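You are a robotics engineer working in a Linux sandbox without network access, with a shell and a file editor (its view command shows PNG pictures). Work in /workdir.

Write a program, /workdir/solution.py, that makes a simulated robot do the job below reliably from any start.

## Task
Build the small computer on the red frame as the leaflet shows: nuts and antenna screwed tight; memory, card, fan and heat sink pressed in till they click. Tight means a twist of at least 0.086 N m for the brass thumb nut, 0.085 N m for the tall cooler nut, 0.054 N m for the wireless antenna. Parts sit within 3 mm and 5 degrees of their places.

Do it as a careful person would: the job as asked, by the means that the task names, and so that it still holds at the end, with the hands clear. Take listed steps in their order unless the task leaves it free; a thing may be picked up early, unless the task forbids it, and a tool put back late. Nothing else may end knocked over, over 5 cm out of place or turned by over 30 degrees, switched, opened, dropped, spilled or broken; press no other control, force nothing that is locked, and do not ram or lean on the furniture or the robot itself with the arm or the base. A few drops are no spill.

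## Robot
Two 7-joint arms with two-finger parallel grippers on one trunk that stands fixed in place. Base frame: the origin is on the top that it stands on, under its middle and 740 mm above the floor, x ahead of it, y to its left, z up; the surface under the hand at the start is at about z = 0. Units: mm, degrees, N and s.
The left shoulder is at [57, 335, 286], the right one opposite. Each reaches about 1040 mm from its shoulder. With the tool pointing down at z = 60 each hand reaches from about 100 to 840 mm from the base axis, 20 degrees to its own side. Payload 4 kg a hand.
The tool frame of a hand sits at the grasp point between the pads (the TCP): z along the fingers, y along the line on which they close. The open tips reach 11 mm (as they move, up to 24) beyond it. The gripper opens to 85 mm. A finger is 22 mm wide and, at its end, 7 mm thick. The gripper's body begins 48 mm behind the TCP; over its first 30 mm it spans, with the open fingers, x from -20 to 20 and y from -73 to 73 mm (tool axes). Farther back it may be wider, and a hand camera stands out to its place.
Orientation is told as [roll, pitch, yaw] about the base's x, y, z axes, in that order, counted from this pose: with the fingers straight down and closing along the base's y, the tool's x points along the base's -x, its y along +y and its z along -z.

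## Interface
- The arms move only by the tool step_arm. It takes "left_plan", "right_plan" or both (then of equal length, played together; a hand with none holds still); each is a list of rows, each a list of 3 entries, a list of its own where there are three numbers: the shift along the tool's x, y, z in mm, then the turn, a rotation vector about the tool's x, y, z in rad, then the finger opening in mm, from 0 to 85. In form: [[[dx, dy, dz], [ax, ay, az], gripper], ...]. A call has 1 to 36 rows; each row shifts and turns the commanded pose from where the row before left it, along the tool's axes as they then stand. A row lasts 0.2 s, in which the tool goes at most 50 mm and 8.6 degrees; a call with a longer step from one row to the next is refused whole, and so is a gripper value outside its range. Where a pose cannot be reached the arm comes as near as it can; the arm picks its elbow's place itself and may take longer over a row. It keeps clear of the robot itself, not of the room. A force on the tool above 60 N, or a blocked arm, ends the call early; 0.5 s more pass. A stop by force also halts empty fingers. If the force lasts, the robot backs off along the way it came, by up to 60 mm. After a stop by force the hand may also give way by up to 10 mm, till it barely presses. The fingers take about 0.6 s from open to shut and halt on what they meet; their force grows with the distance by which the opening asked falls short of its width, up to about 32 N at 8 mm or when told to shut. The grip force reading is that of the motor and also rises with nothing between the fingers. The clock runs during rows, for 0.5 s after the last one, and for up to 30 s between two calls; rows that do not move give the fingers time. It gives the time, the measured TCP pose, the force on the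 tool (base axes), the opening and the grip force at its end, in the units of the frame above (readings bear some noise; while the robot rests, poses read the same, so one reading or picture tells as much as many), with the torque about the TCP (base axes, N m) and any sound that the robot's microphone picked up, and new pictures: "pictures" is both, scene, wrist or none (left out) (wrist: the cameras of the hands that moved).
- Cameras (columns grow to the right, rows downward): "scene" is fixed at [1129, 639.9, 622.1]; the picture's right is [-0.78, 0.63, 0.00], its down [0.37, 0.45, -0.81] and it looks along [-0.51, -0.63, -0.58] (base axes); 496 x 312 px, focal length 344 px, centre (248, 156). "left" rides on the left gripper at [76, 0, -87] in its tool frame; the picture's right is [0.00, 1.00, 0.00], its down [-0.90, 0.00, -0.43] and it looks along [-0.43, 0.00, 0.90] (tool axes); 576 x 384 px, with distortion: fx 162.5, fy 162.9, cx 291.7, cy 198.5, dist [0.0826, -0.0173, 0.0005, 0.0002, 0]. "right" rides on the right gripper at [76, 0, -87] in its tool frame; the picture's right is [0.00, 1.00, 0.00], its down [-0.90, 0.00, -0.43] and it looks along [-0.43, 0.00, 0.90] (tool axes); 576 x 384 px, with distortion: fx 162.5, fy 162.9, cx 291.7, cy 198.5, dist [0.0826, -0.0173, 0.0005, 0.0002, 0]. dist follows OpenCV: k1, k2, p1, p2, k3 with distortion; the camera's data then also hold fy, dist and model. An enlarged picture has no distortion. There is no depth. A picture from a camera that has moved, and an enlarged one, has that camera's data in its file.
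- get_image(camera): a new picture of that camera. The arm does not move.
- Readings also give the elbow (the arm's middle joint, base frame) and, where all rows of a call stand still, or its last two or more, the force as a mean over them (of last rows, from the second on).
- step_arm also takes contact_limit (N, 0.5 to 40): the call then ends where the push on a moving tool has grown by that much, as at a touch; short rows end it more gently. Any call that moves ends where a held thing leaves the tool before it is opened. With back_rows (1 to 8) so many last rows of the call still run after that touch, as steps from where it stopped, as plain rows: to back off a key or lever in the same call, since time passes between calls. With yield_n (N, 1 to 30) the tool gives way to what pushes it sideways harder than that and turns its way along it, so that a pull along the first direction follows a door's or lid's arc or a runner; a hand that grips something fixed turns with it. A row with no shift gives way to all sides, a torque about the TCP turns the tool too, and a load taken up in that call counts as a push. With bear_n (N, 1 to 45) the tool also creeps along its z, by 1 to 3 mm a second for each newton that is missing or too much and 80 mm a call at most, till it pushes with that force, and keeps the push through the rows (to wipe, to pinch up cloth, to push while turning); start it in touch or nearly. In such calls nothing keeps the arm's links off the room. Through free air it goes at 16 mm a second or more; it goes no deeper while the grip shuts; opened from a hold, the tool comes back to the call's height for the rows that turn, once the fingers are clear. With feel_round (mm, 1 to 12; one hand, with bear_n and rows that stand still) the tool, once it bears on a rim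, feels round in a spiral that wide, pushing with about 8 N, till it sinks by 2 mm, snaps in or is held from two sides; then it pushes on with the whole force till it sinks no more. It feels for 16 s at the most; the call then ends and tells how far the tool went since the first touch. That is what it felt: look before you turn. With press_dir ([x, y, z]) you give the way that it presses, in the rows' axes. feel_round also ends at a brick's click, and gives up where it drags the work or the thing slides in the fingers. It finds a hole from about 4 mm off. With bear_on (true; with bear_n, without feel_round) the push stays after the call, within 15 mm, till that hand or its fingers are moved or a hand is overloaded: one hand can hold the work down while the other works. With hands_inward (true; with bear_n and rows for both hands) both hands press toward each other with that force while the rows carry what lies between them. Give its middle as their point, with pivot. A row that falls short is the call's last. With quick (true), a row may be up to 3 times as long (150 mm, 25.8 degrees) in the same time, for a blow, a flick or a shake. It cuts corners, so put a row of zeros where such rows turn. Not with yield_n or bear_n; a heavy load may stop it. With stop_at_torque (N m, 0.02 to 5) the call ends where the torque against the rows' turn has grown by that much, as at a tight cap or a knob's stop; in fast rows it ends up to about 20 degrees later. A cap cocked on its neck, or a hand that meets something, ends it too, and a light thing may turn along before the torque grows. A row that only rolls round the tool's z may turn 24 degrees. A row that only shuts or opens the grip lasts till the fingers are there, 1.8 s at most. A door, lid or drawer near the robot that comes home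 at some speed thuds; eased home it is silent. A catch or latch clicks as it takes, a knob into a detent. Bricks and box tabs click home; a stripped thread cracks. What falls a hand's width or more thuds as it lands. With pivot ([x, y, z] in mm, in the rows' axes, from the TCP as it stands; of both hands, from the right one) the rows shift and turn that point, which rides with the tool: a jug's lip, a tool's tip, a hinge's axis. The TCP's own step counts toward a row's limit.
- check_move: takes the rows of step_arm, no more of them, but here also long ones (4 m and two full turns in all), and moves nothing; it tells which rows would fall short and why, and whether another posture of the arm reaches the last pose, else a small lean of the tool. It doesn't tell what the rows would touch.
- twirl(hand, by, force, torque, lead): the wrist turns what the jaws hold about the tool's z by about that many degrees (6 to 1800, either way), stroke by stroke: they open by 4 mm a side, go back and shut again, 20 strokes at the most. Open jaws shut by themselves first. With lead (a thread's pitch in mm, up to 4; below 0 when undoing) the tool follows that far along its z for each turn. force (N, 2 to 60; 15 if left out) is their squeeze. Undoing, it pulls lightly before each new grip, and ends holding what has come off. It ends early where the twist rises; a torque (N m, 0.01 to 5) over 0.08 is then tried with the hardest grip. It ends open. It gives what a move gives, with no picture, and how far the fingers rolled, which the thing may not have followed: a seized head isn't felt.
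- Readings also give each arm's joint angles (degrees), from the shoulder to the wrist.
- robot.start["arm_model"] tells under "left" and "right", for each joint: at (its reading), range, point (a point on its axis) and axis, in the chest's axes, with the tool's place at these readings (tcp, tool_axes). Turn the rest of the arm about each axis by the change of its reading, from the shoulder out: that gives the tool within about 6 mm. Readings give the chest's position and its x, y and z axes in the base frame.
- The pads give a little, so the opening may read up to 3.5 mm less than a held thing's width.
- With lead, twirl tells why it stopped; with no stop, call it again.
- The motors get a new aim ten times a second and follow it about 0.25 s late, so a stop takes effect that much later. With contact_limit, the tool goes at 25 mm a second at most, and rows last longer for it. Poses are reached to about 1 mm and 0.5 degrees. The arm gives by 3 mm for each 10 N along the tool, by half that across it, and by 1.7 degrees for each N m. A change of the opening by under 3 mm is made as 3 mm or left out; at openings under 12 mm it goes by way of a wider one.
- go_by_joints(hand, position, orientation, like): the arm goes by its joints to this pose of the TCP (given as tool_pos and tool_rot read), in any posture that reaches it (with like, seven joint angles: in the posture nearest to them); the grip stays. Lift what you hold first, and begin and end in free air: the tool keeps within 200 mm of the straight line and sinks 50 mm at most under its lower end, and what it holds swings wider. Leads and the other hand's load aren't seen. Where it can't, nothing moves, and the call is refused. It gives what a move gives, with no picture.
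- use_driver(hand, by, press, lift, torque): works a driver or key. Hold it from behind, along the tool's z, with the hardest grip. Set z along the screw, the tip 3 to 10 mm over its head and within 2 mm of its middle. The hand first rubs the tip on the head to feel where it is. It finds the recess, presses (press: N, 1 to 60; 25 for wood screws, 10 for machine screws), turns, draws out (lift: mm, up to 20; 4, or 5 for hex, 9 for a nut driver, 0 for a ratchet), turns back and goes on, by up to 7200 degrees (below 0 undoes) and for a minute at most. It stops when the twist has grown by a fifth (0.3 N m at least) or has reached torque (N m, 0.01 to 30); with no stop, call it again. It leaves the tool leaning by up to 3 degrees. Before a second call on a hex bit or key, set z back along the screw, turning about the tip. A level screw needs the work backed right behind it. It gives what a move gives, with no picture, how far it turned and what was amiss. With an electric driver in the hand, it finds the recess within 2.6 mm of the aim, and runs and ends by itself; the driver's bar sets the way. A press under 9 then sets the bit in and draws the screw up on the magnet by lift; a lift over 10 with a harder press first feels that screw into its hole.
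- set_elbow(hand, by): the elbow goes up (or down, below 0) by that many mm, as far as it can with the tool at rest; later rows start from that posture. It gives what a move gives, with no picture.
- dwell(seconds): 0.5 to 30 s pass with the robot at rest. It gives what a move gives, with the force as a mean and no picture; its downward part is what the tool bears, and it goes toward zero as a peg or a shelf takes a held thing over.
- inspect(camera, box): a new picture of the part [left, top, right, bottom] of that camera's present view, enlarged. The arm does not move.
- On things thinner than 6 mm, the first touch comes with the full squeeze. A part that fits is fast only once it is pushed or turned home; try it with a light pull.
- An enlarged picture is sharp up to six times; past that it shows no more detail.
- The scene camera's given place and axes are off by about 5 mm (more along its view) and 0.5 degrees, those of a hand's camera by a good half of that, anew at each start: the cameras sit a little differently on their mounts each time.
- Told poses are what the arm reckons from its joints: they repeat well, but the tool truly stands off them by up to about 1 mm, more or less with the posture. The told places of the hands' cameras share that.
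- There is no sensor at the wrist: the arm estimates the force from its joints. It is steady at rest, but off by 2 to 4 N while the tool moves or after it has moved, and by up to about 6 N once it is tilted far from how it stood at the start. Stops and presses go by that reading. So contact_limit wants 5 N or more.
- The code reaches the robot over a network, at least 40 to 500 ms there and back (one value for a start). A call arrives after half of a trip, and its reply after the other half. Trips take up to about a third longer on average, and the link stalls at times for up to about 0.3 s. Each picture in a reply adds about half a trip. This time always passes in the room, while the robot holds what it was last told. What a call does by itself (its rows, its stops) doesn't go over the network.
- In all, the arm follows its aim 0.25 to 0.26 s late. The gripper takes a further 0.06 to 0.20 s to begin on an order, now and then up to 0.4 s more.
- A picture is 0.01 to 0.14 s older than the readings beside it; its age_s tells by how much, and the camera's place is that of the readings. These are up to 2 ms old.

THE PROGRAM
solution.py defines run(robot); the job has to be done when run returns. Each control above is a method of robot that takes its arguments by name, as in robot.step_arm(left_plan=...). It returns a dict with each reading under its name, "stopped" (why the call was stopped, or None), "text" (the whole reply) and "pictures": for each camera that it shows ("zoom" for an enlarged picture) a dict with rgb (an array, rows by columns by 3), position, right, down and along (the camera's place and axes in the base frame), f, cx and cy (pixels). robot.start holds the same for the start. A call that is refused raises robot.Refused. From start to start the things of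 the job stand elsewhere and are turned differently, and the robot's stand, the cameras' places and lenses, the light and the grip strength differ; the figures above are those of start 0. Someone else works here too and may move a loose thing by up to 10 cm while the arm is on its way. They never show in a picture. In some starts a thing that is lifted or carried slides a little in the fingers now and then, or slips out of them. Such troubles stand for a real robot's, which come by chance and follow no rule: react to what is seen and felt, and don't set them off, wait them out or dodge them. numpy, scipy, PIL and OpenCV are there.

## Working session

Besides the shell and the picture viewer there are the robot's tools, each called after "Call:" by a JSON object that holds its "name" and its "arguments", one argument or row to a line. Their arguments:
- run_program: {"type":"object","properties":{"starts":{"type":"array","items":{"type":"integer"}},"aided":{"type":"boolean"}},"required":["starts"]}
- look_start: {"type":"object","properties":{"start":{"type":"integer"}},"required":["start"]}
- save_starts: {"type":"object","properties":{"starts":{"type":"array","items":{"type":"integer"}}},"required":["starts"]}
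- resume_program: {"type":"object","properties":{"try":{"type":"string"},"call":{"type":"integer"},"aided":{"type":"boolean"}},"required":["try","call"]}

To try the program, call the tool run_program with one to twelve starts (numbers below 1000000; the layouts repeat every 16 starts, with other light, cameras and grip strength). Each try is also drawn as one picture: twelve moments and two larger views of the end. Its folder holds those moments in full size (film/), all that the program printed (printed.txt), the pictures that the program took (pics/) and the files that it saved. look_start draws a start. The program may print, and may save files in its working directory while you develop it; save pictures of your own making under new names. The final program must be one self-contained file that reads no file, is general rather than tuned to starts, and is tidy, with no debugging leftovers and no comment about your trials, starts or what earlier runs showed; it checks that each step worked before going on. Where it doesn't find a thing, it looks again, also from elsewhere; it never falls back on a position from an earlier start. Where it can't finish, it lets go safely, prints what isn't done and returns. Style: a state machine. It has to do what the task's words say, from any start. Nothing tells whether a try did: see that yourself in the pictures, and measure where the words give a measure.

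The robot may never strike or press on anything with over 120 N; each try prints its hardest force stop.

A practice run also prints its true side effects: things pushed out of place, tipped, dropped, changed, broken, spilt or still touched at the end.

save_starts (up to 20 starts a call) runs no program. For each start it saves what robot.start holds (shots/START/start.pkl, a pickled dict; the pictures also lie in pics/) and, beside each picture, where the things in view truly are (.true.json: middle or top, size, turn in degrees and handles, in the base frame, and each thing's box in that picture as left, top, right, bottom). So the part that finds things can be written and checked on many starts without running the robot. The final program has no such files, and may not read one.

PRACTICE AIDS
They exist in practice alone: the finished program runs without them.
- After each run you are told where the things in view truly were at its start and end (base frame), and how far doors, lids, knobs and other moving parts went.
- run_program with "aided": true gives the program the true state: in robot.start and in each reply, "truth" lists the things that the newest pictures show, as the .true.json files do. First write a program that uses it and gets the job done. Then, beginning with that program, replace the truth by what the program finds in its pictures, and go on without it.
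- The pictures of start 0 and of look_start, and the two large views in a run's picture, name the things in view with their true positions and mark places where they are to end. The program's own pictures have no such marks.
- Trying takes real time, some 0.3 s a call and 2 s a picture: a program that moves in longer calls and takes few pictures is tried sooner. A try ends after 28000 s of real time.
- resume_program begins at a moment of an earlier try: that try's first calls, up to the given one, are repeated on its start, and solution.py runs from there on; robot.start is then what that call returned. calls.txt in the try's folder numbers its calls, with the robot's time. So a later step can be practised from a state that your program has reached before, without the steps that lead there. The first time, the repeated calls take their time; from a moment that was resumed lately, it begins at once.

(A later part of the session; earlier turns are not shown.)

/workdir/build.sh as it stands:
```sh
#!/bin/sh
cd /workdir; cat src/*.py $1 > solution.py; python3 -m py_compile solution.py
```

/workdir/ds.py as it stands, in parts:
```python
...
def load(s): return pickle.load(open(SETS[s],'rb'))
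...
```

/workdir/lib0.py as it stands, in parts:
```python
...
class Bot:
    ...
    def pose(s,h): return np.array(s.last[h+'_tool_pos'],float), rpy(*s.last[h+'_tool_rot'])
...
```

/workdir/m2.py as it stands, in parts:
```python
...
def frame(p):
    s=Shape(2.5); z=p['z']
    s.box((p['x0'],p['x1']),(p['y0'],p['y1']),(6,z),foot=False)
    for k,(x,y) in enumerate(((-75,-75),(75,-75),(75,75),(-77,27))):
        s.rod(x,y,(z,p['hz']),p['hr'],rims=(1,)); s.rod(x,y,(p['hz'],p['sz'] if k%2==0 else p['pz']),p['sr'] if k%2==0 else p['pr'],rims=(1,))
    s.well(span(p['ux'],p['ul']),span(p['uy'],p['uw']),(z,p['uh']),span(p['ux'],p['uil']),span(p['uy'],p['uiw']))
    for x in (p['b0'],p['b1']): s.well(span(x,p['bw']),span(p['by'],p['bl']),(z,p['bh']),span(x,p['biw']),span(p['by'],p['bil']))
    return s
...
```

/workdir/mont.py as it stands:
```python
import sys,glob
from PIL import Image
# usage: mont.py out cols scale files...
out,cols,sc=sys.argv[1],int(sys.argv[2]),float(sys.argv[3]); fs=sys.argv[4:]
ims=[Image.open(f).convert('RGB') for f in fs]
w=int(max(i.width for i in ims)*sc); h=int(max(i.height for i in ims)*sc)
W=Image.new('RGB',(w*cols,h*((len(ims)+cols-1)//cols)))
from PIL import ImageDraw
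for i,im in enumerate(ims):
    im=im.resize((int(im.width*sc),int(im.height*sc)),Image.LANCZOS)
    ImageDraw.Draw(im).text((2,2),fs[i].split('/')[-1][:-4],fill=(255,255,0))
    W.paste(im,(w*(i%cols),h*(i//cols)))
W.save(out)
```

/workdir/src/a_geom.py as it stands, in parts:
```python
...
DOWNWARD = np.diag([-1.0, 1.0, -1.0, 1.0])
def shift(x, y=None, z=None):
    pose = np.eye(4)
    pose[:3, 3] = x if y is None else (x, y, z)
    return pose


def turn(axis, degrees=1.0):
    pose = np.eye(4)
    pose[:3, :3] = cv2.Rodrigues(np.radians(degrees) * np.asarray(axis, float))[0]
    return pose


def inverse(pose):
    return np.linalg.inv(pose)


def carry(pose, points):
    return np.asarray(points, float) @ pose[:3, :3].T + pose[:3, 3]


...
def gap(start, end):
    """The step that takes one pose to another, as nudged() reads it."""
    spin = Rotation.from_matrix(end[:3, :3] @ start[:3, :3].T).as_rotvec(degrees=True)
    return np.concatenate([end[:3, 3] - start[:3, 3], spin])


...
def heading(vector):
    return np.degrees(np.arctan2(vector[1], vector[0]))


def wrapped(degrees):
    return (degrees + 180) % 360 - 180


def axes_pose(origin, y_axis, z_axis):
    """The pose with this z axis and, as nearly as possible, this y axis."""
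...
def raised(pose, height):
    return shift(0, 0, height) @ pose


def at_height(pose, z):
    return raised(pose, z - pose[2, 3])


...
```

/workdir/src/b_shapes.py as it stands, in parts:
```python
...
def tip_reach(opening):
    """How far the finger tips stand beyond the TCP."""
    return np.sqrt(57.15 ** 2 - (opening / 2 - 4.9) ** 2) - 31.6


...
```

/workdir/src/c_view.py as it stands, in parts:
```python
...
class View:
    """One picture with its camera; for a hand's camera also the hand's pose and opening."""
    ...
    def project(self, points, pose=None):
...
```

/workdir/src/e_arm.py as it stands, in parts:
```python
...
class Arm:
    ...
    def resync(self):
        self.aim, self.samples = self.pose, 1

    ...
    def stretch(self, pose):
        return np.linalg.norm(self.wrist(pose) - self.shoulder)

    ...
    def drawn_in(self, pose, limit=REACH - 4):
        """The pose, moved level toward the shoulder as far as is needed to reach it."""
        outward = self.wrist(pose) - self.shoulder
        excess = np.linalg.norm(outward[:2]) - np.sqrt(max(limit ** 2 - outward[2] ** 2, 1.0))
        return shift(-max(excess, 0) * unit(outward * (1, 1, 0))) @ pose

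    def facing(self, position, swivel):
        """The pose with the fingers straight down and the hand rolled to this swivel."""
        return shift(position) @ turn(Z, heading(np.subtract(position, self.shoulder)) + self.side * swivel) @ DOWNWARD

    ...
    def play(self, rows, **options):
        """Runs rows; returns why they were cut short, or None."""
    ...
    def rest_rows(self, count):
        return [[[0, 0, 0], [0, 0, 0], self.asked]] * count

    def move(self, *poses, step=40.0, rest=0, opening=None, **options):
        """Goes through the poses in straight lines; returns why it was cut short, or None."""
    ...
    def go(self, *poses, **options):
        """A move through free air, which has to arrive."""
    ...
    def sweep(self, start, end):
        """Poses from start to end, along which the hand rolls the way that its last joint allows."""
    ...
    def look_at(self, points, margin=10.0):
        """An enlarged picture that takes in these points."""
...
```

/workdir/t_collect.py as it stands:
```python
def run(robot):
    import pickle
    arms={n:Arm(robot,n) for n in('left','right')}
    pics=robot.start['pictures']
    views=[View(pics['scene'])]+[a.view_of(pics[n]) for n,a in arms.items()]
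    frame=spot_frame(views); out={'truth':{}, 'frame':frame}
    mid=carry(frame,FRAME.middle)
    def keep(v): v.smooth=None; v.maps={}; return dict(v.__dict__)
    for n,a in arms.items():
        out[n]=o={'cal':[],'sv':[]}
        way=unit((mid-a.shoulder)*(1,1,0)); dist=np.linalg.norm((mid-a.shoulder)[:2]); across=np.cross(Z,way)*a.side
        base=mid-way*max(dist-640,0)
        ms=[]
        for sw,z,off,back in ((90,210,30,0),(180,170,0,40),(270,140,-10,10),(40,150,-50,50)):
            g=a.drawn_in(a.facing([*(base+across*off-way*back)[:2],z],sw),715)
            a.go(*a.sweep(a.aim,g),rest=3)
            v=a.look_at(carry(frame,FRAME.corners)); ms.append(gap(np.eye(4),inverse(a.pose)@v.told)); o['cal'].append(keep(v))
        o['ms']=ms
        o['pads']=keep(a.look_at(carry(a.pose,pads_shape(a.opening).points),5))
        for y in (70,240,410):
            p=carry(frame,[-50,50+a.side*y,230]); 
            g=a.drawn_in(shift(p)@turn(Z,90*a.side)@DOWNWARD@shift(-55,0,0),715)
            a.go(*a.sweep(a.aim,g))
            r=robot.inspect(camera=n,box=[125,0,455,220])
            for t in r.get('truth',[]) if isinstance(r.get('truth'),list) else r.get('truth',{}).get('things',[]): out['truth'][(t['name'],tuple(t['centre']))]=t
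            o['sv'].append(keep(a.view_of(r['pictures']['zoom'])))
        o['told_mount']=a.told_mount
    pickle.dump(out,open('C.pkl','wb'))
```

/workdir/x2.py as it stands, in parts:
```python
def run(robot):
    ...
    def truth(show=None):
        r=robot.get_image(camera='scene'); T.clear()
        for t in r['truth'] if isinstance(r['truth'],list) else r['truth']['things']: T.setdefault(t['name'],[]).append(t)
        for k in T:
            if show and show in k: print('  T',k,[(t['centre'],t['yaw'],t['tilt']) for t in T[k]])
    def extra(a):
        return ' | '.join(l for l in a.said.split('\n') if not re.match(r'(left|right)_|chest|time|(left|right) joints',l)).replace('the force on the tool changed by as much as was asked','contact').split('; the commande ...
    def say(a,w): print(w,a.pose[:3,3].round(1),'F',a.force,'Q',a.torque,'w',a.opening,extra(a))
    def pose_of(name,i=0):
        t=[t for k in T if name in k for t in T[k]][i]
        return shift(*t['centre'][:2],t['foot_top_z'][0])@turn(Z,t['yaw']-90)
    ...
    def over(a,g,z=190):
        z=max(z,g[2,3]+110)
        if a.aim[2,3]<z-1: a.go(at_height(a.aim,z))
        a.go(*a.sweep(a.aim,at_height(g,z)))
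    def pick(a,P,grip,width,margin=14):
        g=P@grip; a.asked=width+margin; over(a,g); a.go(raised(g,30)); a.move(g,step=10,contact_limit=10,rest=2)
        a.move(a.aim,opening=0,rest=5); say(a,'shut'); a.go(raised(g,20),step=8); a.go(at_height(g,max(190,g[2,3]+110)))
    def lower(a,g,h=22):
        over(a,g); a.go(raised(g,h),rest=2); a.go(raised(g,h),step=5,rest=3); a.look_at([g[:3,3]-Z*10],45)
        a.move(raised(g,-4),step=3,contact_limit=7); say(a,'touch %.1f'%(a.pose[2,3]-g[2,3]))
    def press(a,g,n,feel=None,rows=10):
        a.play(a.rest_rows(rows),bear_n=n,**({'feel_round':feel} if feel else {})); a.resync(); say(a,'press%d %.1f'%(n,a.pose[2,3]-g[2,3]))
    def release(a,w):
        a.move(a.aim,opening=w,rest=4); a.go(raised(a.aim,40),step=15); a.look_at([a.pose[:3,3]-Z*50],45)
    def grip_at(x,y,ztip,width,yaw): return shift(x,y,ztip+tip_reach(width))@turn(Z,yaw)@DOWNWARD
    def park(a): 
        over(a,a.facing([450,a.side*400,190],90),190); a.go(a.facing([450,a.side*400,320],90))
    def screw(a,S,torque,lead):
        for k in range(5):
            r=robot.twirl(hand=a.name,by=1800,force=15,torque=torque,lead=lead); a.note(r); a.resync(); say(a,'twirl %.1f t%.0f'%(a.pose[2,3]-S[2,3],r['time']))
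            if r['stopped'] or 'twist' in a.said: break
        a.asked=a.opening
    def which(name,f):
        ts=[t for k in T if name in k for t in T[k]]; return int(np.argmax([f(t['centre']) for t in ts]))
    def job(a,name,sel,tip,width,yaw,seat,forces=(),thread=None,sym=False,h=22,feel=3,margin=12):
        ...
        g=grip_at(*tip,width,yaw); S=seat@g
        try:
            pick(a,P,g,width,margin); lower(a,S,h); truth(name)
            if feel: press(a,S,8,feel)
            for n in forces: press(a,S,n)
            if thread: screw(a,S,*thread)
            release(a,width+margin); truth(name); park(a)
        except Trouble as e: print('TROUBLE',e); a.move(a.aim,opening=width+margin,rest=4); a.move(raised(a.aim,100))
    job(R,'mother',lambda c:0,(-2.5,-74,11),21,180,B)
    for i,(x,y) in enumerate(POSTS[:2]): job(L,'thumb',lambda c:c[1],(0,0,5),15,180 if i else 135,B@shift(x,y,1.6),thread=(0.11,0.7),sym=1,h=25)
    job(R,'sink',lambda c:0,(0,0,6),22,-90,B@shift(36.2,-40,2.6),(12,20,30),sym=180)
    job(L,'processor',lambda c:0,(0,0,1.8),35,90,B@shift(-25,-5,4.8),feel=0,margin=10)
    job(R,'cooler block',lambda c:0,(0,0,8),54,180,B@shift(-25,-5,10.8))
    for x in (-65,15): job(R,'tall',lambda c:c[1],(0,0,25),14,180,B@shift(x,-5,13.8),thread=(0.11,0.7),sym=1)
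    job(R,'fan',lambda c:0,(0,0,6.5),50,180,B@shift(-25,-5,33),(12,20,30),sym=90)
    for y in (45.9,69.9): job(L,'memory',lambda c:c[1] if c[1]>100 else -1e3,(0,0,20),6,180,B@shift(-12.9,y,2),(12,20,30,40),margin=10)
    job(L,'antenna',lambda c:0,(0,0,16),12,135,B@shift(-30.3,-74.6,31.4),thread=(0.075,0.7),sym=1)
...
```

View /workdir/runs/013_start7/film.png

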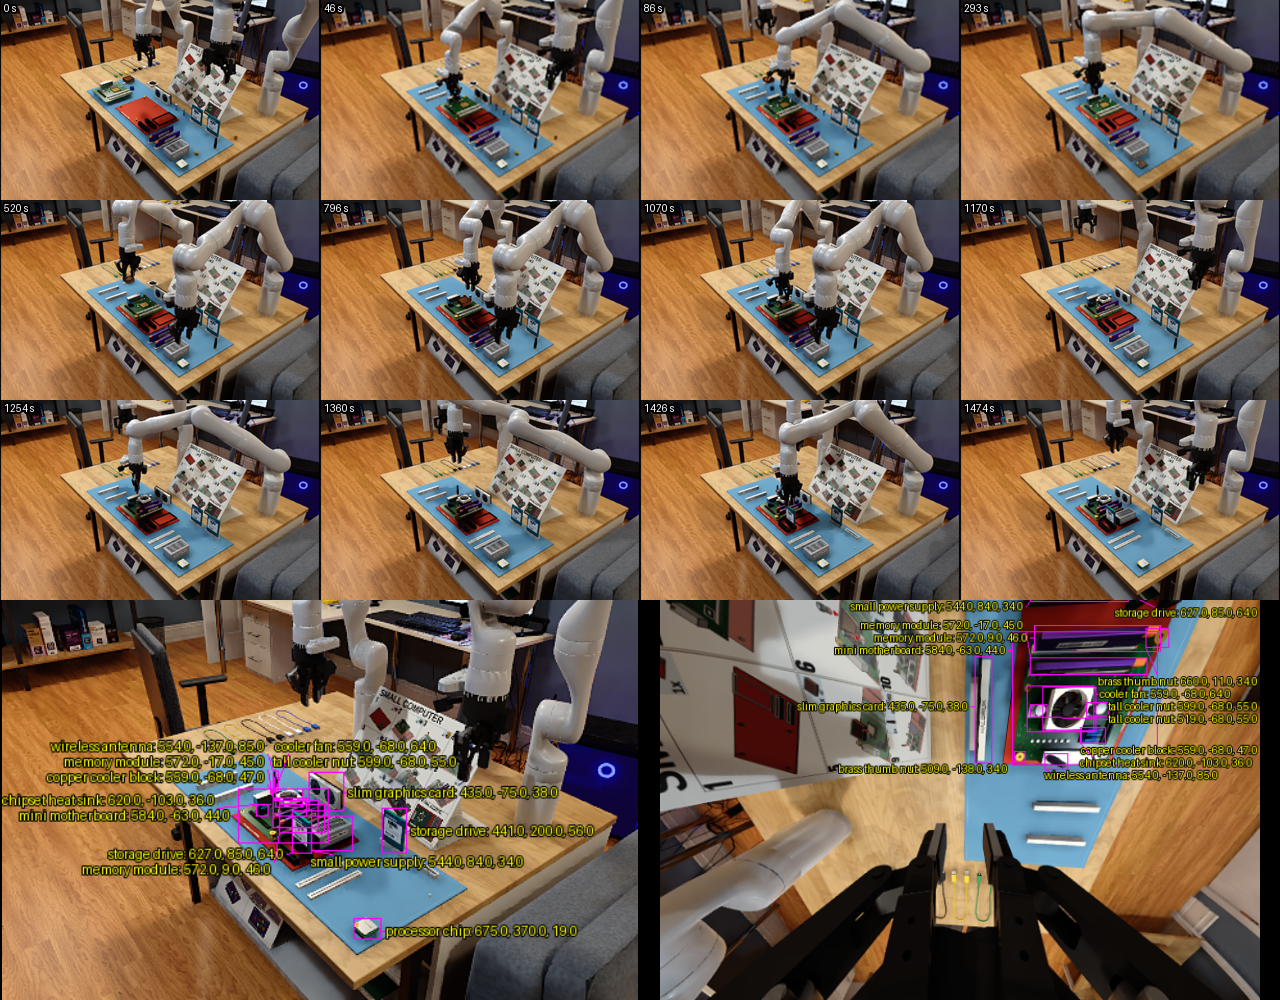

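```bash
cd /workdir
python3 - <<'E'
s=open('x2.py').read()
i=s.index("    job(R,'mother'")
s=s[:i]+'''    import pickle
    me=[k for k in range(16) if np.allclose(pickle.load(open(f'/workdir/shots/{k}/start.pkl','rb'))['left_tool_pos'],robot.start['left_tool_pos'],atol=2)]
    p=pose_of('mother'); F=shift(p[0,3]-40,p[1,3]+230,0); B=F@shift(0,0,24); print(me,F[:3,3])
    off=(round(F[0,3]-685),round(F[1,3]+65))
    def board():
        nonlocal B,F
        g=grip_at(-2.5,-74,11,21,180); pick(R,pose_of('mother'),g,21,12); lower(R,B@g)
        if R.pose[2,3]-(B@g)[2,3]>2: press(R,B@g,8,3)
        release(R,35); park(R); truth('mother'); p=pose_of('mother'); B=shift(p[0,3],p[1,3],24); F=raised(B,-24)
    def now(): return float(re.search(r'time: ([0-9.]+)',L.said).group(1)),float(re.search(r'time: ([0-9.]+)',R.said).group(1))
    def strokes(a,centre,lo,hi,width,name,torque,quick=False,spin=24,pitch=0.7,n=30):
        base=a.aim; ang=0; total=0; z=0
        def at(t,z): return shift(centre)@turn(Z,-t)@shift(0,0,-z)@shift(-centre)@base
        def rows(poses):
            out=[];here=a.aim
            for g in poses:
                st=gap(here,g); ax=here[:3,:3].T; out.append([(ax@st[:3]).tolist(),np.radians(ax@st[3:]).tolist(),a.asked]); here=g
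            return out
        def arc(t0,t1,z0,z1,spin):
            k=int(np.ceil(abs(t1-t0)/spin)); return [at(t0+(t1-t0)*(i+1)/k,z0+(z1-z0)*(i+1)/k) for i in range(k)]
        q={'quick':True} if quick else {}
        tight=0
        for k in range(n):
            a.asked=0; dz=(hi-ang)/360*pitch
            ps=arc(ang,hi,z,z+dz,spin if not tight else 4 ); ps=ps[:30]
            st=a.play(rows(ps),stop_at_torque=torque,**(q if not tight else {}))
            if st:
                a.resync(); got=wrapped(heading(base[:3,1])-heading(a.pose[:3,1])-(ang+hi)/2)+(ang+hi)/2; total+=got-ang; tight+=1
                say(a,'stroke %d turned %.0f total %.0f t%.0f'%(k,got-ang,total,max(now()))); ang=got; truth(name)
                if tight==4: return
            else:
                a.aim=ps[-1]; total+=hi-ang; ang=hi if not tight else ang+(hi-ang)/np.ceil((hi-ang)/4)*len(ps)
                if k<3 or k%4==0 or tight: say(a,'stroke %d total %.0f t%.0f'%(k,total,max(now())))
                if k<2 or tight: truth(name)
            z+=dz
            a.asked=width+8; ps=arc(ang,lo,z,z,spin); r=a.rest_rows(1)+rows(ps)+a.rest_rows(1); a.asked=0; a.play(r+a.rest_rows(1),**q); a.aim=ps[-1]; ang=lo
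    def nut(a,name,sel,tip,width,yaw,seat,lean,lo,hi,torque,**k):
        truth(); P=pose_of(name,which(name,sel)); g=shift(0,0,tip+5)@turn(Z,yaw)@turn(Y,-lean)@shift(0,0,tip_reach(width)-5)@DOWNWARD
        P=shift(P[:3,3]); S=seat@g; pick(a,P,g,width,12)
        a.go(*a.sweep(a.aim,raised(S,70))); a.go(raised(S,22),rest=2); a.go(raised(S,22),step=5,rest=3)
        a.move(raised(S,-4),step=3,contact_limit=6); say(a,'touch %.1f'%(a.pose[2,3]-S[2,3]))
        a.play(a.rest_rows(10),bear_n=8,feel_round=3,press_dir=(a.pose[:3,:3].T@-Z).tolist()); a.resync(); say(a,'feel %.1f'%(a.pose[2,3]-S[2,3])); truth(name)
        strokes(a,carry(a.pose@inverse(g),[0,0,0]),lo,hi,width,name,torque,**k)
        if not lean: screw(a,S,torque,0.7)
        a.move(a.aim,opening=width+10,rest=3); a.go(raised(a.aim,40)); truth(name)
    if off==(-100,0):
        for w in (0,12,25,40,55,70,85):
            g=shift(560,-440+w/4,40)@turn(Z,180)@DOWNWARD
            if not w: over(R,g)
            R.go(g,opening=w,rest=4); R.move(raised(g,-35),step=1.5,contact_limit=5); z1=R.pose[2,3]; R.play(R.rest_rows(8),bear_n=6); R.resync(); print(w,R.opening,'tip %.1f %.1f'%(z1-6,R.pose[2,3]-6),R.force,'model %.1f'%tip_reach(R.opening))
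        R.go(raised(R.aim,100)); board()
        truth('proc'); P=pose_of('proc'); g=P@grip_at(0,0,1.8,35,90); L.asked=52; over(L,g); L.go(raised(g,30),rest=2); L.look_at([P[:3,3]],40); say(L,'over')
        L.move(g,step=5,contact_limit=8,rest=2); say(L,'down'); L.look_at([P[:3,3]],40); L.move(L.aim,opening=0,rest=5); say(L,'shut'); L.look_at([P[:3,3]],40)
        L.go(raised(g,20),step=8); truth('proc'); S=B@shift(-25,-5,4.8)@inverse(P)@g; lower(L,S); truth('proc'); L.look_at([S[:3,3]-20*Z],30); release(L,46); truth('proc'); park(L)
        job(R,'cooler block',lambda c:0,(0,0,8),54,180,B@shift(-25,-5,10.8))
    elif off==(0,0):
        board(); nut(L,'thumb',lambda c:c[1],5,15,180-25,B@shift(75,75,1.6),16,-45,45,0.11,quick=True,n=34)
    elif off==(-50,-50):
        board(); job(R,'sink',lambda c:0,(0,0,6),22,-90,B@shift(36.2,-40,2.6),(12,16,20),sym=180,feel=0)
        job(R,'card',lambda c:0,(0,0,42),16,-90,B@shift(67,-10,2),(12,16,20,24),feel=0)
    elif off==(-100,-50):
        board(); nut(L,'thumb',lambda c:c[1],5,15,145,B@shift(-75,-75,1.6),0,-140,140,0.11,n=14)
        nut(L,'antenna',lambda c:c[1],16,12,145,B@shift(-30.3,-74.6,31.4),0,-140,140,0.075,n=9,pitch=1.25)
'''
s=s.replace("z=max(z,g[2,3]+110)","z=max(z,g[2,3]+100)").replace("if a.aim[2,3]<z-1: a.go(at_height(a.aim,z))","if a.aim[2,3]<z-1: a.go(a.drawn_in(at_height(a.aim,z)))").replace("a.go(*a.sweep(a.aim,at_height(g,z)))","a.go(*a.sweep(a.aim,a.drawn_in(at_height(g,z))))").replace("a.go(at_height(g,max(190,g[2,3]+110)))","a.go(a.drawn_in(at_height(g,max(190,g[2,3]+110))))")
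s=s.replace("F',a.force,'Q',a.torque,","F',a.force,'Qz',a.torque[2],").replace(".replace('the force on",".replace('stopped in ','').replace('it sank and bears again, or is held from two sides','SANK').replace('tool went since the first touch','').replace('the force on")
open('x3.py','w').write(s)
E
sed -i 's/    me=\[k for.*/    me=0/' x3.py; ./build.sh x3.py
```

```text
(no output)
```

Call:
{"name": "run_program", "arguments": {
  "starts": [7,0,9,10],
  "aided": true
}}

```text
start 7: the program crashed; ended at 118 s after 62 calls; force stops 0; side effects: pc cpu is still touched; picture: runs/014_start7/film.png
truly, at the start (base frame, mm): small power supply middle [650.0, 300.0, 26.0], turned 90.0 degrees; mini motherboard middle [625.0, -295.0, 46.0], turned 90.0 degrees; processor chip middle [680.0, 370.0, 19.0], turned 90.0 degrees; copper cooler block middle [465.0, -380.0, 19.0], turned 90.0 degrees; storage drive middle [440.0, 200.0, 56.0], turned 90.0 degrees; storage drive middle [440.0, 305.0, 56.0], turned 90.0 degrees; brass thumb nut middle [371.0, 384.0, 8.0], turned -85.0 degrees; brass thumb nut middle [587.0, 358.0, 14.0], turned -48.0 degrees; tall cooler nut middle [435.0, 45.0, 25.0], turned 90.0 degrees; tall cooler nut middle [435.0, 105.0, 25.0], turned 90.0 degrees; memory module middle [635.0, 180.0, 25.0], turned 90.0 degrees; memory module middle [635.0, 225.0, 25.0], turned 90.0 degrees; cooler fan middle [365.0, -261.0, 8.0], turned -100.0 degrees; chipset heat sink middle [503.0, -281.0, 15.0], turned 66.0 degrees; slim graphics card middle [435.0, -75.0, 38.0], turned 90.0 degrees; wireless antenna middle [495.0, 375.0, 35.0], turned 90.0 degrees
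truly, at the end (base frame, mm): small power supply middle [650.0, 300.0, 26.0], turned 90.0 degrees; mini motherboard middle [631.0, -283.0, 46.0], turned 82.0 degrees; processor chip middle [533.0, -206.0, 140.0], turned 90.0 degrees; copper cooler block middle [465.0, -380.0, 19.0], turned 90.0 degrees; storage drive middle [440.0, 200.0, 56.0], turned 90.0 degrees; storage drive middle [440.0, 305.0, 56.0], turned 90.0 degrees; brass thumb nut middle [371.0, 384.0, 8.0], turned -85.0 degrees; brass thumb nut middle [587.0, 358.0, 14.0], turned -48.0 degrees; tall cooler nut middle [435.0, 45.0, 25.0], turned 90.0 degrees; tall cooler nut middle [435.0, 105.0, 25.0], turned 90.0 degrees; memory module middle [635.0, 180.0, 25.0], turned 90.0 degrees; memory module middle [635.0, 225.0, 25.0], turned 90.0 degrees; cooler fan middle [365.0, -261.0, 8.0], turned -100.0 degrees; chipset heat sink middle [503.0, -281.0, 15.0], turned 66.0 degrees; slim graphics card middle [435.0, -75.0, 38.0], turned 90.0 degrees; wireless antenna middle [495.0, 375.0, 35.0], turned 90.0 degrees
0 [585. -65.   0.]
0 0.0 tip 23.5 23.4 [-3.  -1.1  7.3] model 25.3
12 12.0 tip 24.1 24.0 [-1.8 -1.1  5.2] model 25.5
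25 25.2 tip 23.8 23.7 [-1.3 -2.7  6.5] model 25.0
40 40.3 tip 22.6 22.4 [-1.4 -0.4  6.1] model 23.5
55 55.7 tip 19.7 19.5 [ 0.1 -2.2  6.1] model 20.7
70 71.3 tip 16.0 15.5 [-3.2 -3.   6.2] model 16.6
85 85.7 tip 22.0 9.9 [-4.3 -0.7  6.7] model 11.1
shut [ 622.9 -368.9   81.6] F [ 0.8 -1.2  2.9] Qz -0.13 w 0.0 
touch -4.9 [ 581.9 -139.    55.4] F [-0.6 -0.5 -0.1] Qz -0.03 w 0.0 
  T mini motherboard [([631.0, -283.0, 46.0], 82.0, 0)]
  T processor chip [([680.0, 370.0, 19.0], 90.0, 0)]
over [680.2 370.1  72. ] F [ 1.  -0.2  0.1] Qz 0.07 w 52.3 
down [679.7 369.9  41. ] F [0.6 0.5 0.7] Qz 0.13 w 52.3 
shut [679.8 370.   41.3] F [0.7 0.4 0.9] Qz 0.13 w 34.8 
  T processor chip [([680.0, 370.0, 40.0], 90.0, 0)]
Traceback (most recent call last):
  File "solution.py", line 1184, in run
    L.go(raised(g,20),step=8); truth('proc'); S=B@shift(-25,-5,4.8)@inverse(P)@g; lower(L,S); truth('proc'); L.look_at([S[:3,3]-20*Z],30); release(L,46); truth('proc'); park(L)
                                                                                  ~~~~~^^^^^
  File "solution.py", line 1104, in lower
    over(a,g); a.go(raised(g,h),rest=2); a.go(raised(g,h),step=5,rest=3); a.look_at([g[:3,3]-Z*10],45)
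               ~~~~^^^^^^^^^^^^^^^^^^^^
  File "solution.py", line 990, in go
    raise Trouble(f'the {self.name} arm did not arrive ({stopped or "out of reach"})')
<run_path>.Trouble: the left arm did not arrive (out of reach)

start 0: the program crashed; ended at 49 s after 28 calls; force stops 0; side effects: none; picture: runs/014_start0/film.png
truly, at the start (base frame, mm): small power supply middle [750.0, 300.0, 26.0], turned 90.0 degrees; mini motherboard middle [725.0, -295.0, 46.0], turned 90.0 degrees; processor chip middle [780.0, 370.0, 19.0], turned 90.0 degrees; copper cooler block middle [565.0, -380.0, 19.0], turned 90.0 degrees; storage drive middle [540.0, 200.0, 56.0], turned 90.0 degrees; storage drive middle [540.0, 305.0, 56.0], turned 90.0 degrees; brass thumb nut middle [476.0, 220.0, 8.0], turned 112.0 degrees; brass thumb nut middle [694.0, 355.0, 14.0], turned 140.0 degrees; tall cooler nut middle [535.0, 45.0, 25.0], turned 90.0 degrees; tall cooler nut middle [535.0, 105.0, 25.0], turned 90.0 degrees; memory module middle [735.0, 180.0, 25.0], turned 90.0 degrees; memory module middle [735.0, 225.0, 25.0], turned 90.0 degrees; cooler fan middle [522.0, -300.0, 14.0], turned 119.0 degrees; chipset heat sink middle [533.0, -203.0, 15.0], turned 71.0 degrees; slim graphics card middle [535.0, -75.0, 38.0], turned 90.0 degrees; wireless antenna middle [595.0, 375.0, 35.0], turned 90.0 degrees
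truly, at the end (base frame, mm): small power supply middle [701.0, 278.0, 26.0], turned 94.0 degrees; mini motherboard middle [686.0, -64.0, 44.0], turned 90.0 degrees; processor chip middle [780.0, 370.0, 19.0], turned 90.0 degrees; copper cooler block middle [565.0, -380.0, 19.0], turned 90.0 degrees; storage drive middle [540.0, 200.0, 56.0], turned 90.0 degrees; storage drive middle [540.0, 305.0, 56.0], turned 90.0 degrees; brass thumb nut middle [476.0, 220.0, 8.0], turned 112.0 degrees; brass thumb nut middle [693.0, 356.0, 14.0], turned 134.0 degrees; tall cooler nut middle [535.0, 45.0, 25.0], turned 90.0 degrees; tall cooler nut middle [535.0, 105.0, 25.0], turned 90.0 degrees; memory module middle [735.0, 180.0, 25.0], turned 90.0 degrees; memory module middle [735.0, 225.0, 25.0], turned 90.0 degrees; cooler fan middle [522.0, -300.0, 14.0], turned 119.0 degrees; chipset heat sink middle [533.0, -203.0, 15.0], turned 71.0 degrees; slim graphics card middle [535.0, -75.0, 38.0], turned 90.0 degrees; wireless antenna middle [595.0, 375.0, 35.0], turned 90.0 degrees
0 [685. -65.   0.]
shut [ 722.1 -369.1   62.1] F [-1.9  2.2  3.1] Qz 0.18 w 22.1 
touch 0.1 [ 683.2 -138.9   60.4] F [-1.9 -0.5  5.5] Qz 0.15 w 22.1 
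  T mini motherboard [([686.0, -64.0, 44.0], 90.0, 0)]
shut [699.3 352.5  35.6] F [-0.3  1.   2.1] Qz 0.16 w 14.3 
Traceback (most recent call last):
  File "solution.py", line 1187, in run
    board(); nut(L,'thumb',lambda c:c[1],5,15,180-25,B@shift(75,75,1.6),16,-45,45,0.11,quick=True,n=34)
             ~~~^^^^^^^^^^^^^^^^^^^^^^^^^^^^^^^^^^^^^^^^^^^^^^^^^^^^^^^^^^^^^^^^^^^^^^^^^^^^^^^^^^^^^^^
  File "solution.py", line 1169, in nut
    P=shift(P[:3,3]); S=seat@g; pick(a,P,g,width,12)
                                ~~~~^^^^^^^^^^^^^^^^
  File "solution.py", line 1102, in pick
    a.move(a.aim,opening=0,rest=5); say(a,'shut'); a.go(raised(g,20),step=8); a.go(a.drawn_in(at_height(g,max(190,g[2,3]+110))))
                                                   ~~~~^^^^^^^^^^^^^^^^^^^^^
  File "solution.py", line 990, in go
    raise Trouble(f'the {self.name} arm did not arrive ({stopped or "out of reach"})')
<run_path>.Trouble: the left arm did not arrive (stopped in row 3 (left hand): the held thing left the tool; the commanded pose is now the measured one)

start 9: the program ran to its end; ended at 113 s after 71 calls; force stops 0; side effects: none; picture: runs/014_start9/film.png
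truly, at the start (base frame, mm): small power supply middle [700.0, 250.0, 26.0], turned 90.0 degrees; mini motherboard middle [675.0, -345.0, 46.0], turned 90.0 degrees; processor chip middle [730.0, 320.0, 19.0], turned 90.0 degrees; copper cooler block middle [515.0, -430.0, 19.0], turned 90.0 degrees; storage drive middle [490.0, 150.0, 56.0], turned 90.0 degrees; storage drive middle [490.0, 255.0, 56.0], turned 90.0 degrees; brass thumb nut middle [671.0, 326.0, 14.0], turned -175.0 degrees; brass thumb nut middle [600.0, 373.0, 8.0], turned 27.0 degrees; tall cooler nut middle [485.0, -5.0, 25.0], turned 90.0 degrees; tall cooler nut middle [485.0, 55.0, 25.0], turned 90.0 degrees; memory module middle [685.0, 130.0, 25.0], turned 90.0 degrees; memory module middle [685.0, 175.0, 25.0], turned 90.0 degrees; cooler fan middle [407.0, -321.0, 8.0], turned 117.0 degrees; chipset heat sink middle [498.0, -225.0, 15.0], turned 155.0 degrees; slim graphics card middle [485.0, -125.0, 38.0], turned 90.0 degrees; wireless antenna middle [545.0, 325.0, 35.0], turned 90.0 degrees
truly, at the end (base frame, mm): small power supply middle [700.0, 250.0, 26.0], turned 90.0 degrees; mini motherboard middle [635.0, -114.0, 44.0], turned 90.0 degrees; processor chip middle [730.0, 320.0, 19.0], turned 90.0 degrees; copper cooler block middle [515.0, -430.0, 19.0], turned 90.0 degrees; storage drive middle [490.0, 150.0, 56.0], turned 90.0 degrees; storage drive middle [490.0, 255.0, 56.0], turned 90.0 degrees; brass thumb nut middle [671.0, 326.0, 14.0], turned -175.0 degrees; brass thumb nut middle [600.0, 373.0, 8.0], turned 27.0 degrees; tall cooler nut middle [485.0, -5.0, 25.0], turned 90.0 degrees; tall cooler nut middle [485.0, 55.0, 25.0], turned 90.0 degrees; memory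 module middle [685.0, 130.0, 25.0], turned 90.0 degrees; memory module middle [685.0, 175.0, 25.0], turned 90.0 degrees; cooler fan middle [407.0, -321.0, 8.0], turned 117.0 degrees; chipset heat sink middle [671.0, -154.0, 35.0], turned 90.0 degrees; slim graphics card middle [702.0, -124.0, 58.0], turned 90.0 degrees; wireless antenna middle [545.0, 325.0, 35.0], turned 90.0 degrees
0 [ 635. -115.    0.]
shut [ 672.8 -418.8   62.6] F [1.3 0.3 1.9] Qz 0.18 w 21.8 
touch 0.2 [ 632.7 -188.6   60.5] F [ 0.1 -1.2 -0.7] Qz 0.08 w 21.8 row 9 (right hand): contact
  T mini motherboard [([635.0, -114.0, 44.0], 90.0, 0)]
== sink
shut [ 497.8 -225.3   36.6] F [ 0.1 -0.2  1. ] Qz 0.14 w 21.8 
touch 0.2 [ 671.5 -154.4   58. ] F [-2.2 -1.8  7.4] Qz 0.09 w 21.8 
  T chipset heat sink [([672.0, -154.0, 36.0], 90.0, 0)]
press12 0.1 [ 671.9 -154.2   57.9] F [-3.2 -2.4 11.7] Qz 0.1 w 21.8 
press16 -0.0 [ 672.  -154.2   57.8] F [-5.1 -3.1 15.9] Qz 0.15 w 21.8 
press20 -1.0 [ 671.8 -154.4   56.8] F [-6.9 -3.6 20.6] Qz 0.07 w 21.8 heard: snap
  T chipset heat sink [([672.0, -154.0, 35.0], 90.0, 0)]
== card
shut [ 485.  -125.5   73.5] F [ 0.  -0.3  1.8] Qz 0.08 w 16.3 
touch 1.2 [ 702.6 -124.1   94.7] F [ 0.3 -1.1  2. ] Qz 0.06 w 16.3 row 9 (right hand): contact
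  T slim graphics card [([703.0, -124.0, 59.0], 90.0, 0)]
press12 1.1 [ 702.6 -124.    94.6] F [-0.9 -2.2 10.5] Qz 0.1 w 16.3 
press16 0.9 [ 702.7 -124.    94.4] F [-2.3 -2.7 14.4] Qz 0.13 w 16.3 
press20 0.1 [ 702.7 -124.4   93.6] F [-5.4 -4.6 17.4] Qz 0.24 w 16.3 heard: snap
press24 0.1 [ 702.8 -124.4   93.6] F [-7.7 -5.4 22.6] Qz 0.23 w 16.3 
  T slim graphics card [([702.0, -124.0, 58.0], 90.0, 0)]

start 10: the program crashed; ended at 255 s after 63 calls; force stops 0; side effects: pc aerial is still touched; picture: runs/014_start10/film.png
truly, at the start (base frame, mm): small power supply middle [684.0, 229.0, 26.0], turned -79.0 degrees; mini motherboard middle [625.0, -345.0, 46.0], turned 90.0 degrees; processor chip middle [680.0, 320.0, 19.0], turned 90.0 degrees; copper cooler block middle [465.0, -430.0, 19.0], turned 90.0 degrees; storage drive middle [440.0, 150.0, 56.0], turned 90.0 degrees; storage drive middle [440.0, 255.0, 56.0], turned 90.0 degrees; brass thumb nut middle [372.0, 134.0, 8.0], turned -124.0 degrees; brass thumb nut middle [724.0, 63.0, 14.0], turned 130.0 degrees; tall cooler nut middle [435.0, -5.0, 25.0], turned 90.0 degrees; tall cooler nut middle [435.0, 55.0, 25.0], turned 90.0 degrees; memory module middle [635.0, 130.0, 25.0], turned 90.0 degrees; memory module middle [635.0, 175.0, 25.0], turned 90.0 degrees; cooler fan middle [435.0, -275.0, 14.0], turned -77.0 degrees; chipset heat sink middle [366.0, -339.0, 9.0], turned 17.0 degrees; slim graphics card middle [435.0, -125.0, 38.0], turned 90.0 degrees; wireless antenna middle [495.0, 325.0, 35.0], turned 90.0 degrees
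truly, at the end (base frame, mm): small power supply middle [684.0, 229.0, 26.0], turned -79.0 degrees; mini motherboard middle [585.0, -115.0, 44.0], turned 90.0 degrees; processor chip middle [680.0, 320.0, 19.0], turned 90.0 degrees; copper cooler block middle [465.0, -430.0, 19.0], turned 90.0 degrees; storage drive middle [440.0, 150.0, 56.0], turned 90.0 degrees; storage drive middle [440.0, 255.0, 56.0], turned 90.0 degrees; brass thumb nut middle [510.0, -190.0, 34.0], turned -150.0 degrees; brass thumb nut middle [724.0, 63.0, 14.0], turned 130.0 degrees; tall cooler nut middle [435.0, -5.0, 25.0], turned 90.0 degrees; tall cooler nut middle [435.0, 55.0, 25.0], turned 90.0 degrees; memory module middle [635.0, 130.0, 25.0], turned 90.0 degrees; memory module middle [635.0, 175.0, 25.0], turned 90.0 degrees; cooler fan middle [435.0, -275.0, 14.0], turned -77.0 degrees; chipset heat sink middle [366.0, -339.0, 9.0], turned 17.0 degrees; slim graphics card middle [435.0, -125.0, 38.0], turned 90.0 degrees; wireless antenna middle [555.0, -182.0, 154.0], turned 90.0 degrees
nd): SANK
  T brass thumb nut [([510.0, -190.0, 38.0], -125.0, 0), ([724.0, 63.0, 14.0], 130.0, 0)]
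stroke 0 turned 113 total 113 t65 [ 509.2 -190.    59.7] F [-0.6 -0.5 -1.1] Qz 0.1 w 14.7 row 6 (left hand): the torque grew by the amount asked
  T brass thumb nut [([510.0, -190.0, 38.0], 122.0, 0), ([724.0, 63.0, 14.0], 130.0, 0)]
stroke 1 total 393 t79 [ 508.5 -190.1   59.6] F [-0.7 -0.3 -1.2] Qz -0.19 w 14.1 
  T brass thumb nut [([509.0, -190.0, 38.0], 7.0, 0), ([724.0, 63.0, 14.0], 130.0, 0)]
stroke 2 turned 17 total 410 t85 [ 508.9 -189.9   59.4] F [-0.2  1.2 -0.9] Qz 0.01 w 14.7 row 6 (left hand): the torque grew by the amount asked
  T brass thumb nut [([509.0, -190.0, 38.0], -9.0, 0), ([724.0, 63.0, 14.0], 130.0, 0)]
stroke 3 turned 6 total 416 t88 [ 508.8 -190.    58.7] F [-1.4  0.  -0.3] Qz -0.03 w 14.1 row 3 (left hand): the torque grew by the amount asked
  T brass thumb nut [([509.0, -190.0, 38.0], -15.0, 0), ([724.0, 63.0, 14.0], 130.0, 0)]
stroke 4 turned 6 total 422 t92 [ 509.1 -189.9   57.5] F [-1.2  1.5  0.3] Qz 0.14 w 14.4 row 3 (left hand): the torque grew by the amount asked
  T brass thumb nut [([509.0, -190.0, 38.0], -19.0, 0), ([724.0, 63.0, 14.0], 130.0, 0)]
twirl 0.4 t155 [ 508.4 -189.9   56.5] F [ 0.   0.4 -0.2] Qz -0.06 w 21.9 fingers rolled: 1020.0 | strokes: 6
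twirl -0.6 t234 [ 509.2 -190.1   55.5] F [-0.3 -0.1 -0.1] Qz -0.01 w 21.9 fingers rolled: 896.0 | strokes: 7 | stopped: the twist at the wrist rose to the torque asked for
  T brass thumb nut [([510.0, -190.0, 34.0], -150.0, 0), ([724.0, 63.0, 14.0], 130.0, 0)]
shut [494.5 324.4  47.9] F [-0.7  1.8  0.8] Qz -0.08 w 12.3 
Traceback (most recent call last):
  File "solution.py", line 1193, in run
    nut(L,'antenna',lambda c:c[1],16,12,145,B@shift(-30.3,-74.6,31.4),0,-140,140,0.075,n=9,pitch=1.25)
    ~~~^^^^^^^^^^^^^^^^^^^^^^^^^^^^^^^^^^^^^^^^^^^^^^^^^^^^^^^^^^^^^^^^^^^^^^^^^^^^^^^^^^^^^^^^^^^^^^^
  File "solution.py", line 1170, in nut
    a.go(*a.sweep(a.aim,raised(S,70))); a.go(raised(S,22),rest=2); a.go(raised(S,22),step=5,rest=3)
    ~~~~^^^^^^^^^^^^^^^^^^^^^^^^^^^^^^
  File "solution.py", line 990, in go
    raise Trouble(f'the {self.name} arm did not arrive ({stopped or "out of reach"})')
<run_path>.Trouble: the left arm did not arrive (out of reach)
```

```bash
cd /workdir
ls runs/014_start0/film; python3 mont.py v/a.png 3 0.9 runs/014_start0/film/0[7-9]* runs/014_start0/film/1*; head -12 runs/014_start10/printed.txt | cut -c1-200
```

```text
00_0s.png
01_0s.png
02_8s.png
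03_14s.png
04_19s.png
05_25s.png
06_30s.png
07_38s.png
08_39s.png
09_39s.png
10_46s.png
11_49s.png
0 [ 585. -115.    0.]
shut [ 622.4 -418.6   62.6] F [-1.1 -0.4  2.8] Qz -0.06 w 21.9 
touch 0.6 [ 583.5 -189.6   60.9] F [ 0.4 -1.3 -1.4] Qz 0.04 w 21.9 row 9 (right hand): contact
  T mini motherboard [([586.0, -115.0, 44.0], 90.0, 0)]
shut [371.4 134.   29.3] F [-0.2  1.   0.1] Qz -0.02 w 14.7 
touch 8.4 [ 511.3 -189.9   64.5] F [-1.1  0.4 -0.1] Qz 0.01 w 14.7 row 8 (left hand): contact
feel 3.8 [ 508.8 -190.1   59.9] F [-1.2  1.4  1. ] Qz -0.05 w 14.7 the left : [-2.7, 0.0, -4.9] | row 10 (left hand): SANK
  T brass thumb nut [([510.0, -190.0, 38.0], -125.0, 0), ([724.0, 63.0, 14.0], 130.0, 0)]
stroke 0 turned 113 total 113 t65 [ 509.2 -190.    59.7] F [-0.6 -0.5 -1.1] Qz 0.1 w 14.7 row 6 (left hand): the torque grew by the amount asked
  T brass thumb nut [([510.0, -190.0, 38.0], 122.0, 0), ([724.0, 63.0, 14.0], 130.0, 0)]
stroke 1 total 393 t79 [ 508.5 -190.1   59.6] F [-0.7 -0.3 -1.2] Qz -0.19 w 14.1 
  T brass thumb nut [([509.0, -190.0, 38.0], 7.0, 0), ([724.0, 63.0, 14.0], 130.0, 0)]
```

View /workdir/v/a.png

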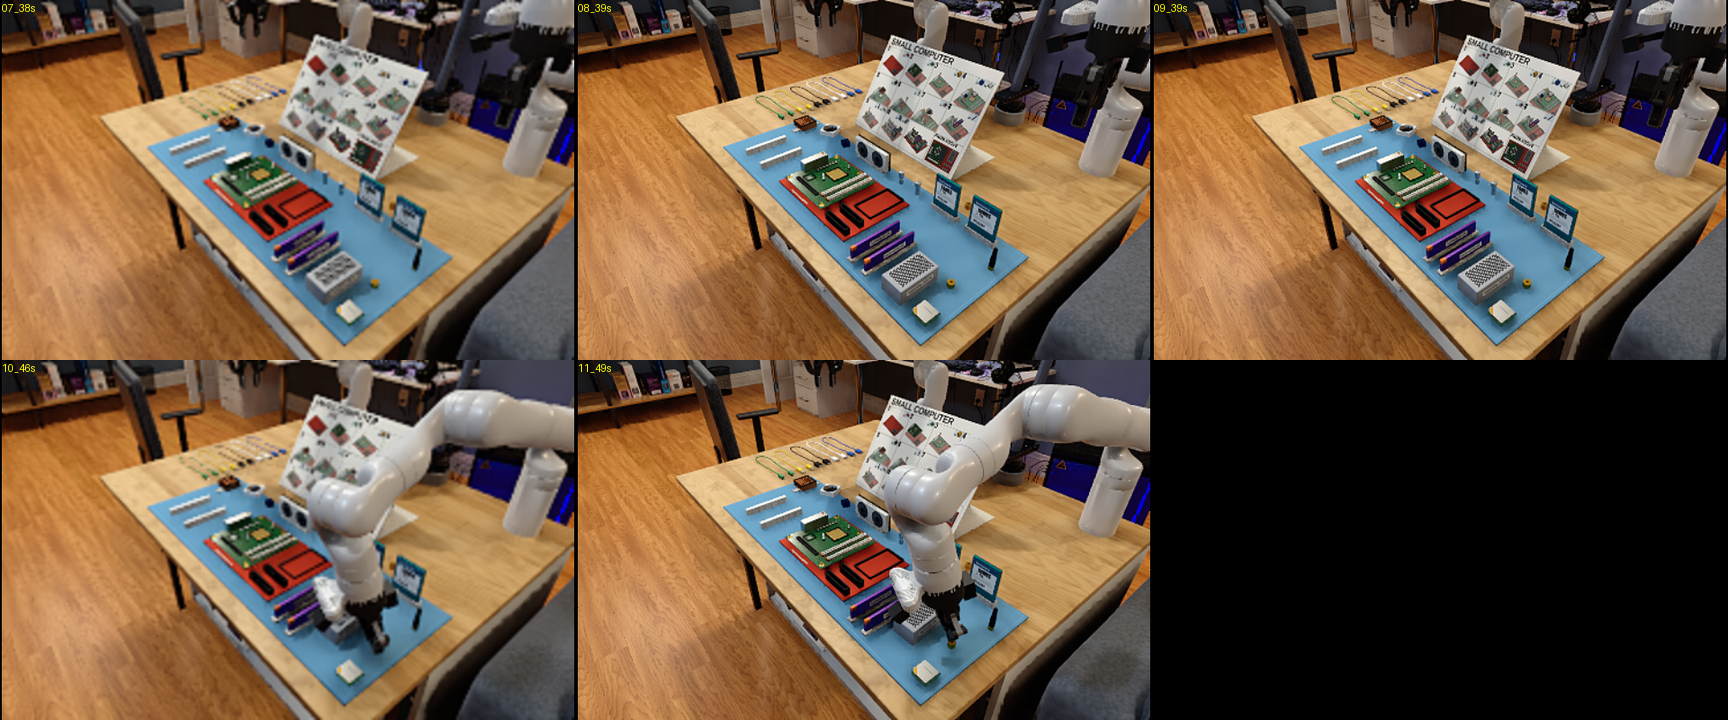

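```bash
cd /workdir; python3 - <<'E'
s=open('x3.py').read()
i=s.index("    def strokes(")
s=s[:i]+'''    def fast(a,width,total,grip,name):
        done=0;k=0
        while done<total:
            j=a.joints[6]; fwd=min(j+160,total-done,312); a.asked=grip; n=int(np.ceil(fwd/24))
            rows=a.rest_rows(1)+[[[0,0,fwd/n/360*0.7],[0,0,np.radians(fwd/n)],a.asked]]*n+a.rest_rows(1); done+=fwd
            back=min(160-(j-fwd),312); n=int(np.ceil(back/24)); a.asked=width+8
            rows+=a.rest_rows(1)+[[[0,0,0],[0,0,-np.radians(back/n)],a.asked]]*n+a.rest_rows(1)
            a.play(rows); a.resync(); say(a,'fast %d t%.0f j%.0f'%(done,max(now()),a.joints[6]))
            if k in(0,1,4): truth(name)
            k+=1
    def nut(a,name,sel,tip,width,yaw,seat,lean,total,torques,grip=0):
        truth(); P=pose_of(name,which(name,sel)); g=shift(0,0,tip+5)@turn(Z,yaw)@turn(Y,lean)@shift(0,0,tip_reach(width)-5)@DOWNWARD
        P=shift(P[:3,3]); S=seat@g; pick(a,P,g,width,12); print('stretch',a.stretch(S))
        a.go(*a.sweep(a.aim,a.drawn_in(raised(S,70)))); a.go(raised(S,16),rest=2); a.go(raised(S,16),step=5,rest=3)
        a.move(raised(S,-4),step=3,contact_limit=7); say(a,'touch %.1f'%(a.pose[2,3]-S[2,3]))
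        if a.pose[2,3]-S[2,3]>6: a.play(a.rest_rows(10),bear_n=8,feel_round=3,press_dir=(a.pose[:3,:3].T@-Z).tolist()); a.resync(); say(a,'feel %.1f'%(a.pose[2,3]-S[2,3]))
        truth(name); print(a.joints)
        fast(a,width,total,grip,name); truth(name)
        for t in torques: screw(a,S,t,0.7); truth(name)
        a.move(a.aim,opening=width+10,rest=3); a.go(raised(a.aim,15)); a.look_at([seat[:3,3]],25); a.go(a.drawn_in(raised(a.aim,50))); truth(name)
    if off==(-100,0):
        board(); nut(L,'thumb',lambda c:c[0],5,15,145,B@shift(-75,-75,1.6),0,1850,(0.11,0.6),grip=13)
    elif off==(0,0):
        board(); nut(L,'thumb',lambda c:-c[0],7.5,15,180-25,B@shift(75,75,1.6),9,1850,(0.11,0.11),grip=13)
    elif off==(-50,-50):
        cam=View(robot.start['pictures']['scene']); out=[]
        p=np.array([690,230,240.]); eye=cam.eye-p
        for w,roll in ((85,0),(85,90),(20,90),(20,0),(20,-90),(20,-50)):
            g=shift(p)@turn(Z,heading(eye)+180+roll)@DOWNWARD; L.asked=w; L.go(*L.sweep(L.aim,g),rest=3)
            px=cam.project(carry(L.pose,[[0,0,-75]]))[0]
            for half in (95,):
                r=robot.inspect(camera='scene',box=[int(v) for v in(px[0]-half,max(px[1]-half*.63,0),px[0]+half,max(px[1]-half*.63,0)+half*1.26)]); out.append((r['pictures']['zoom'],L.pose,L.opening))
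        L.go(*L.sweep(L.aim,L.facing([450,400,320],90)))
        for w,roll in ((20,0),(20,90),(85,0),(85,90)):
            gl=axes_pose([520,130,330],X*-1,(0,-1,-.3)); gr=shift(520,-50,235)@turn(Z,180-roll)@DOWNWARD
            L.asked=85; R.asked=w
            L.go(*L.sweep(L.aim,L.facing([520,130,330],125))); L.go(gl); R.go(*R.sweep(R.aim,gr),rest=3); print(L.joints,R.joints)
            out.append((robot.get_image(camera='left')['pictures']['left'],R.pose,R.opening))
            out.append((robot.inspect(camera='left',box=[130,20,450,300])['pictures']['zoom'],R.pose,R.opening))
        pickle.dump(out,open('H.pkl','wb'))
'''
open('x4.py','w').write(s)
E
./build.sh x4.py
```

```text
(no output)
```

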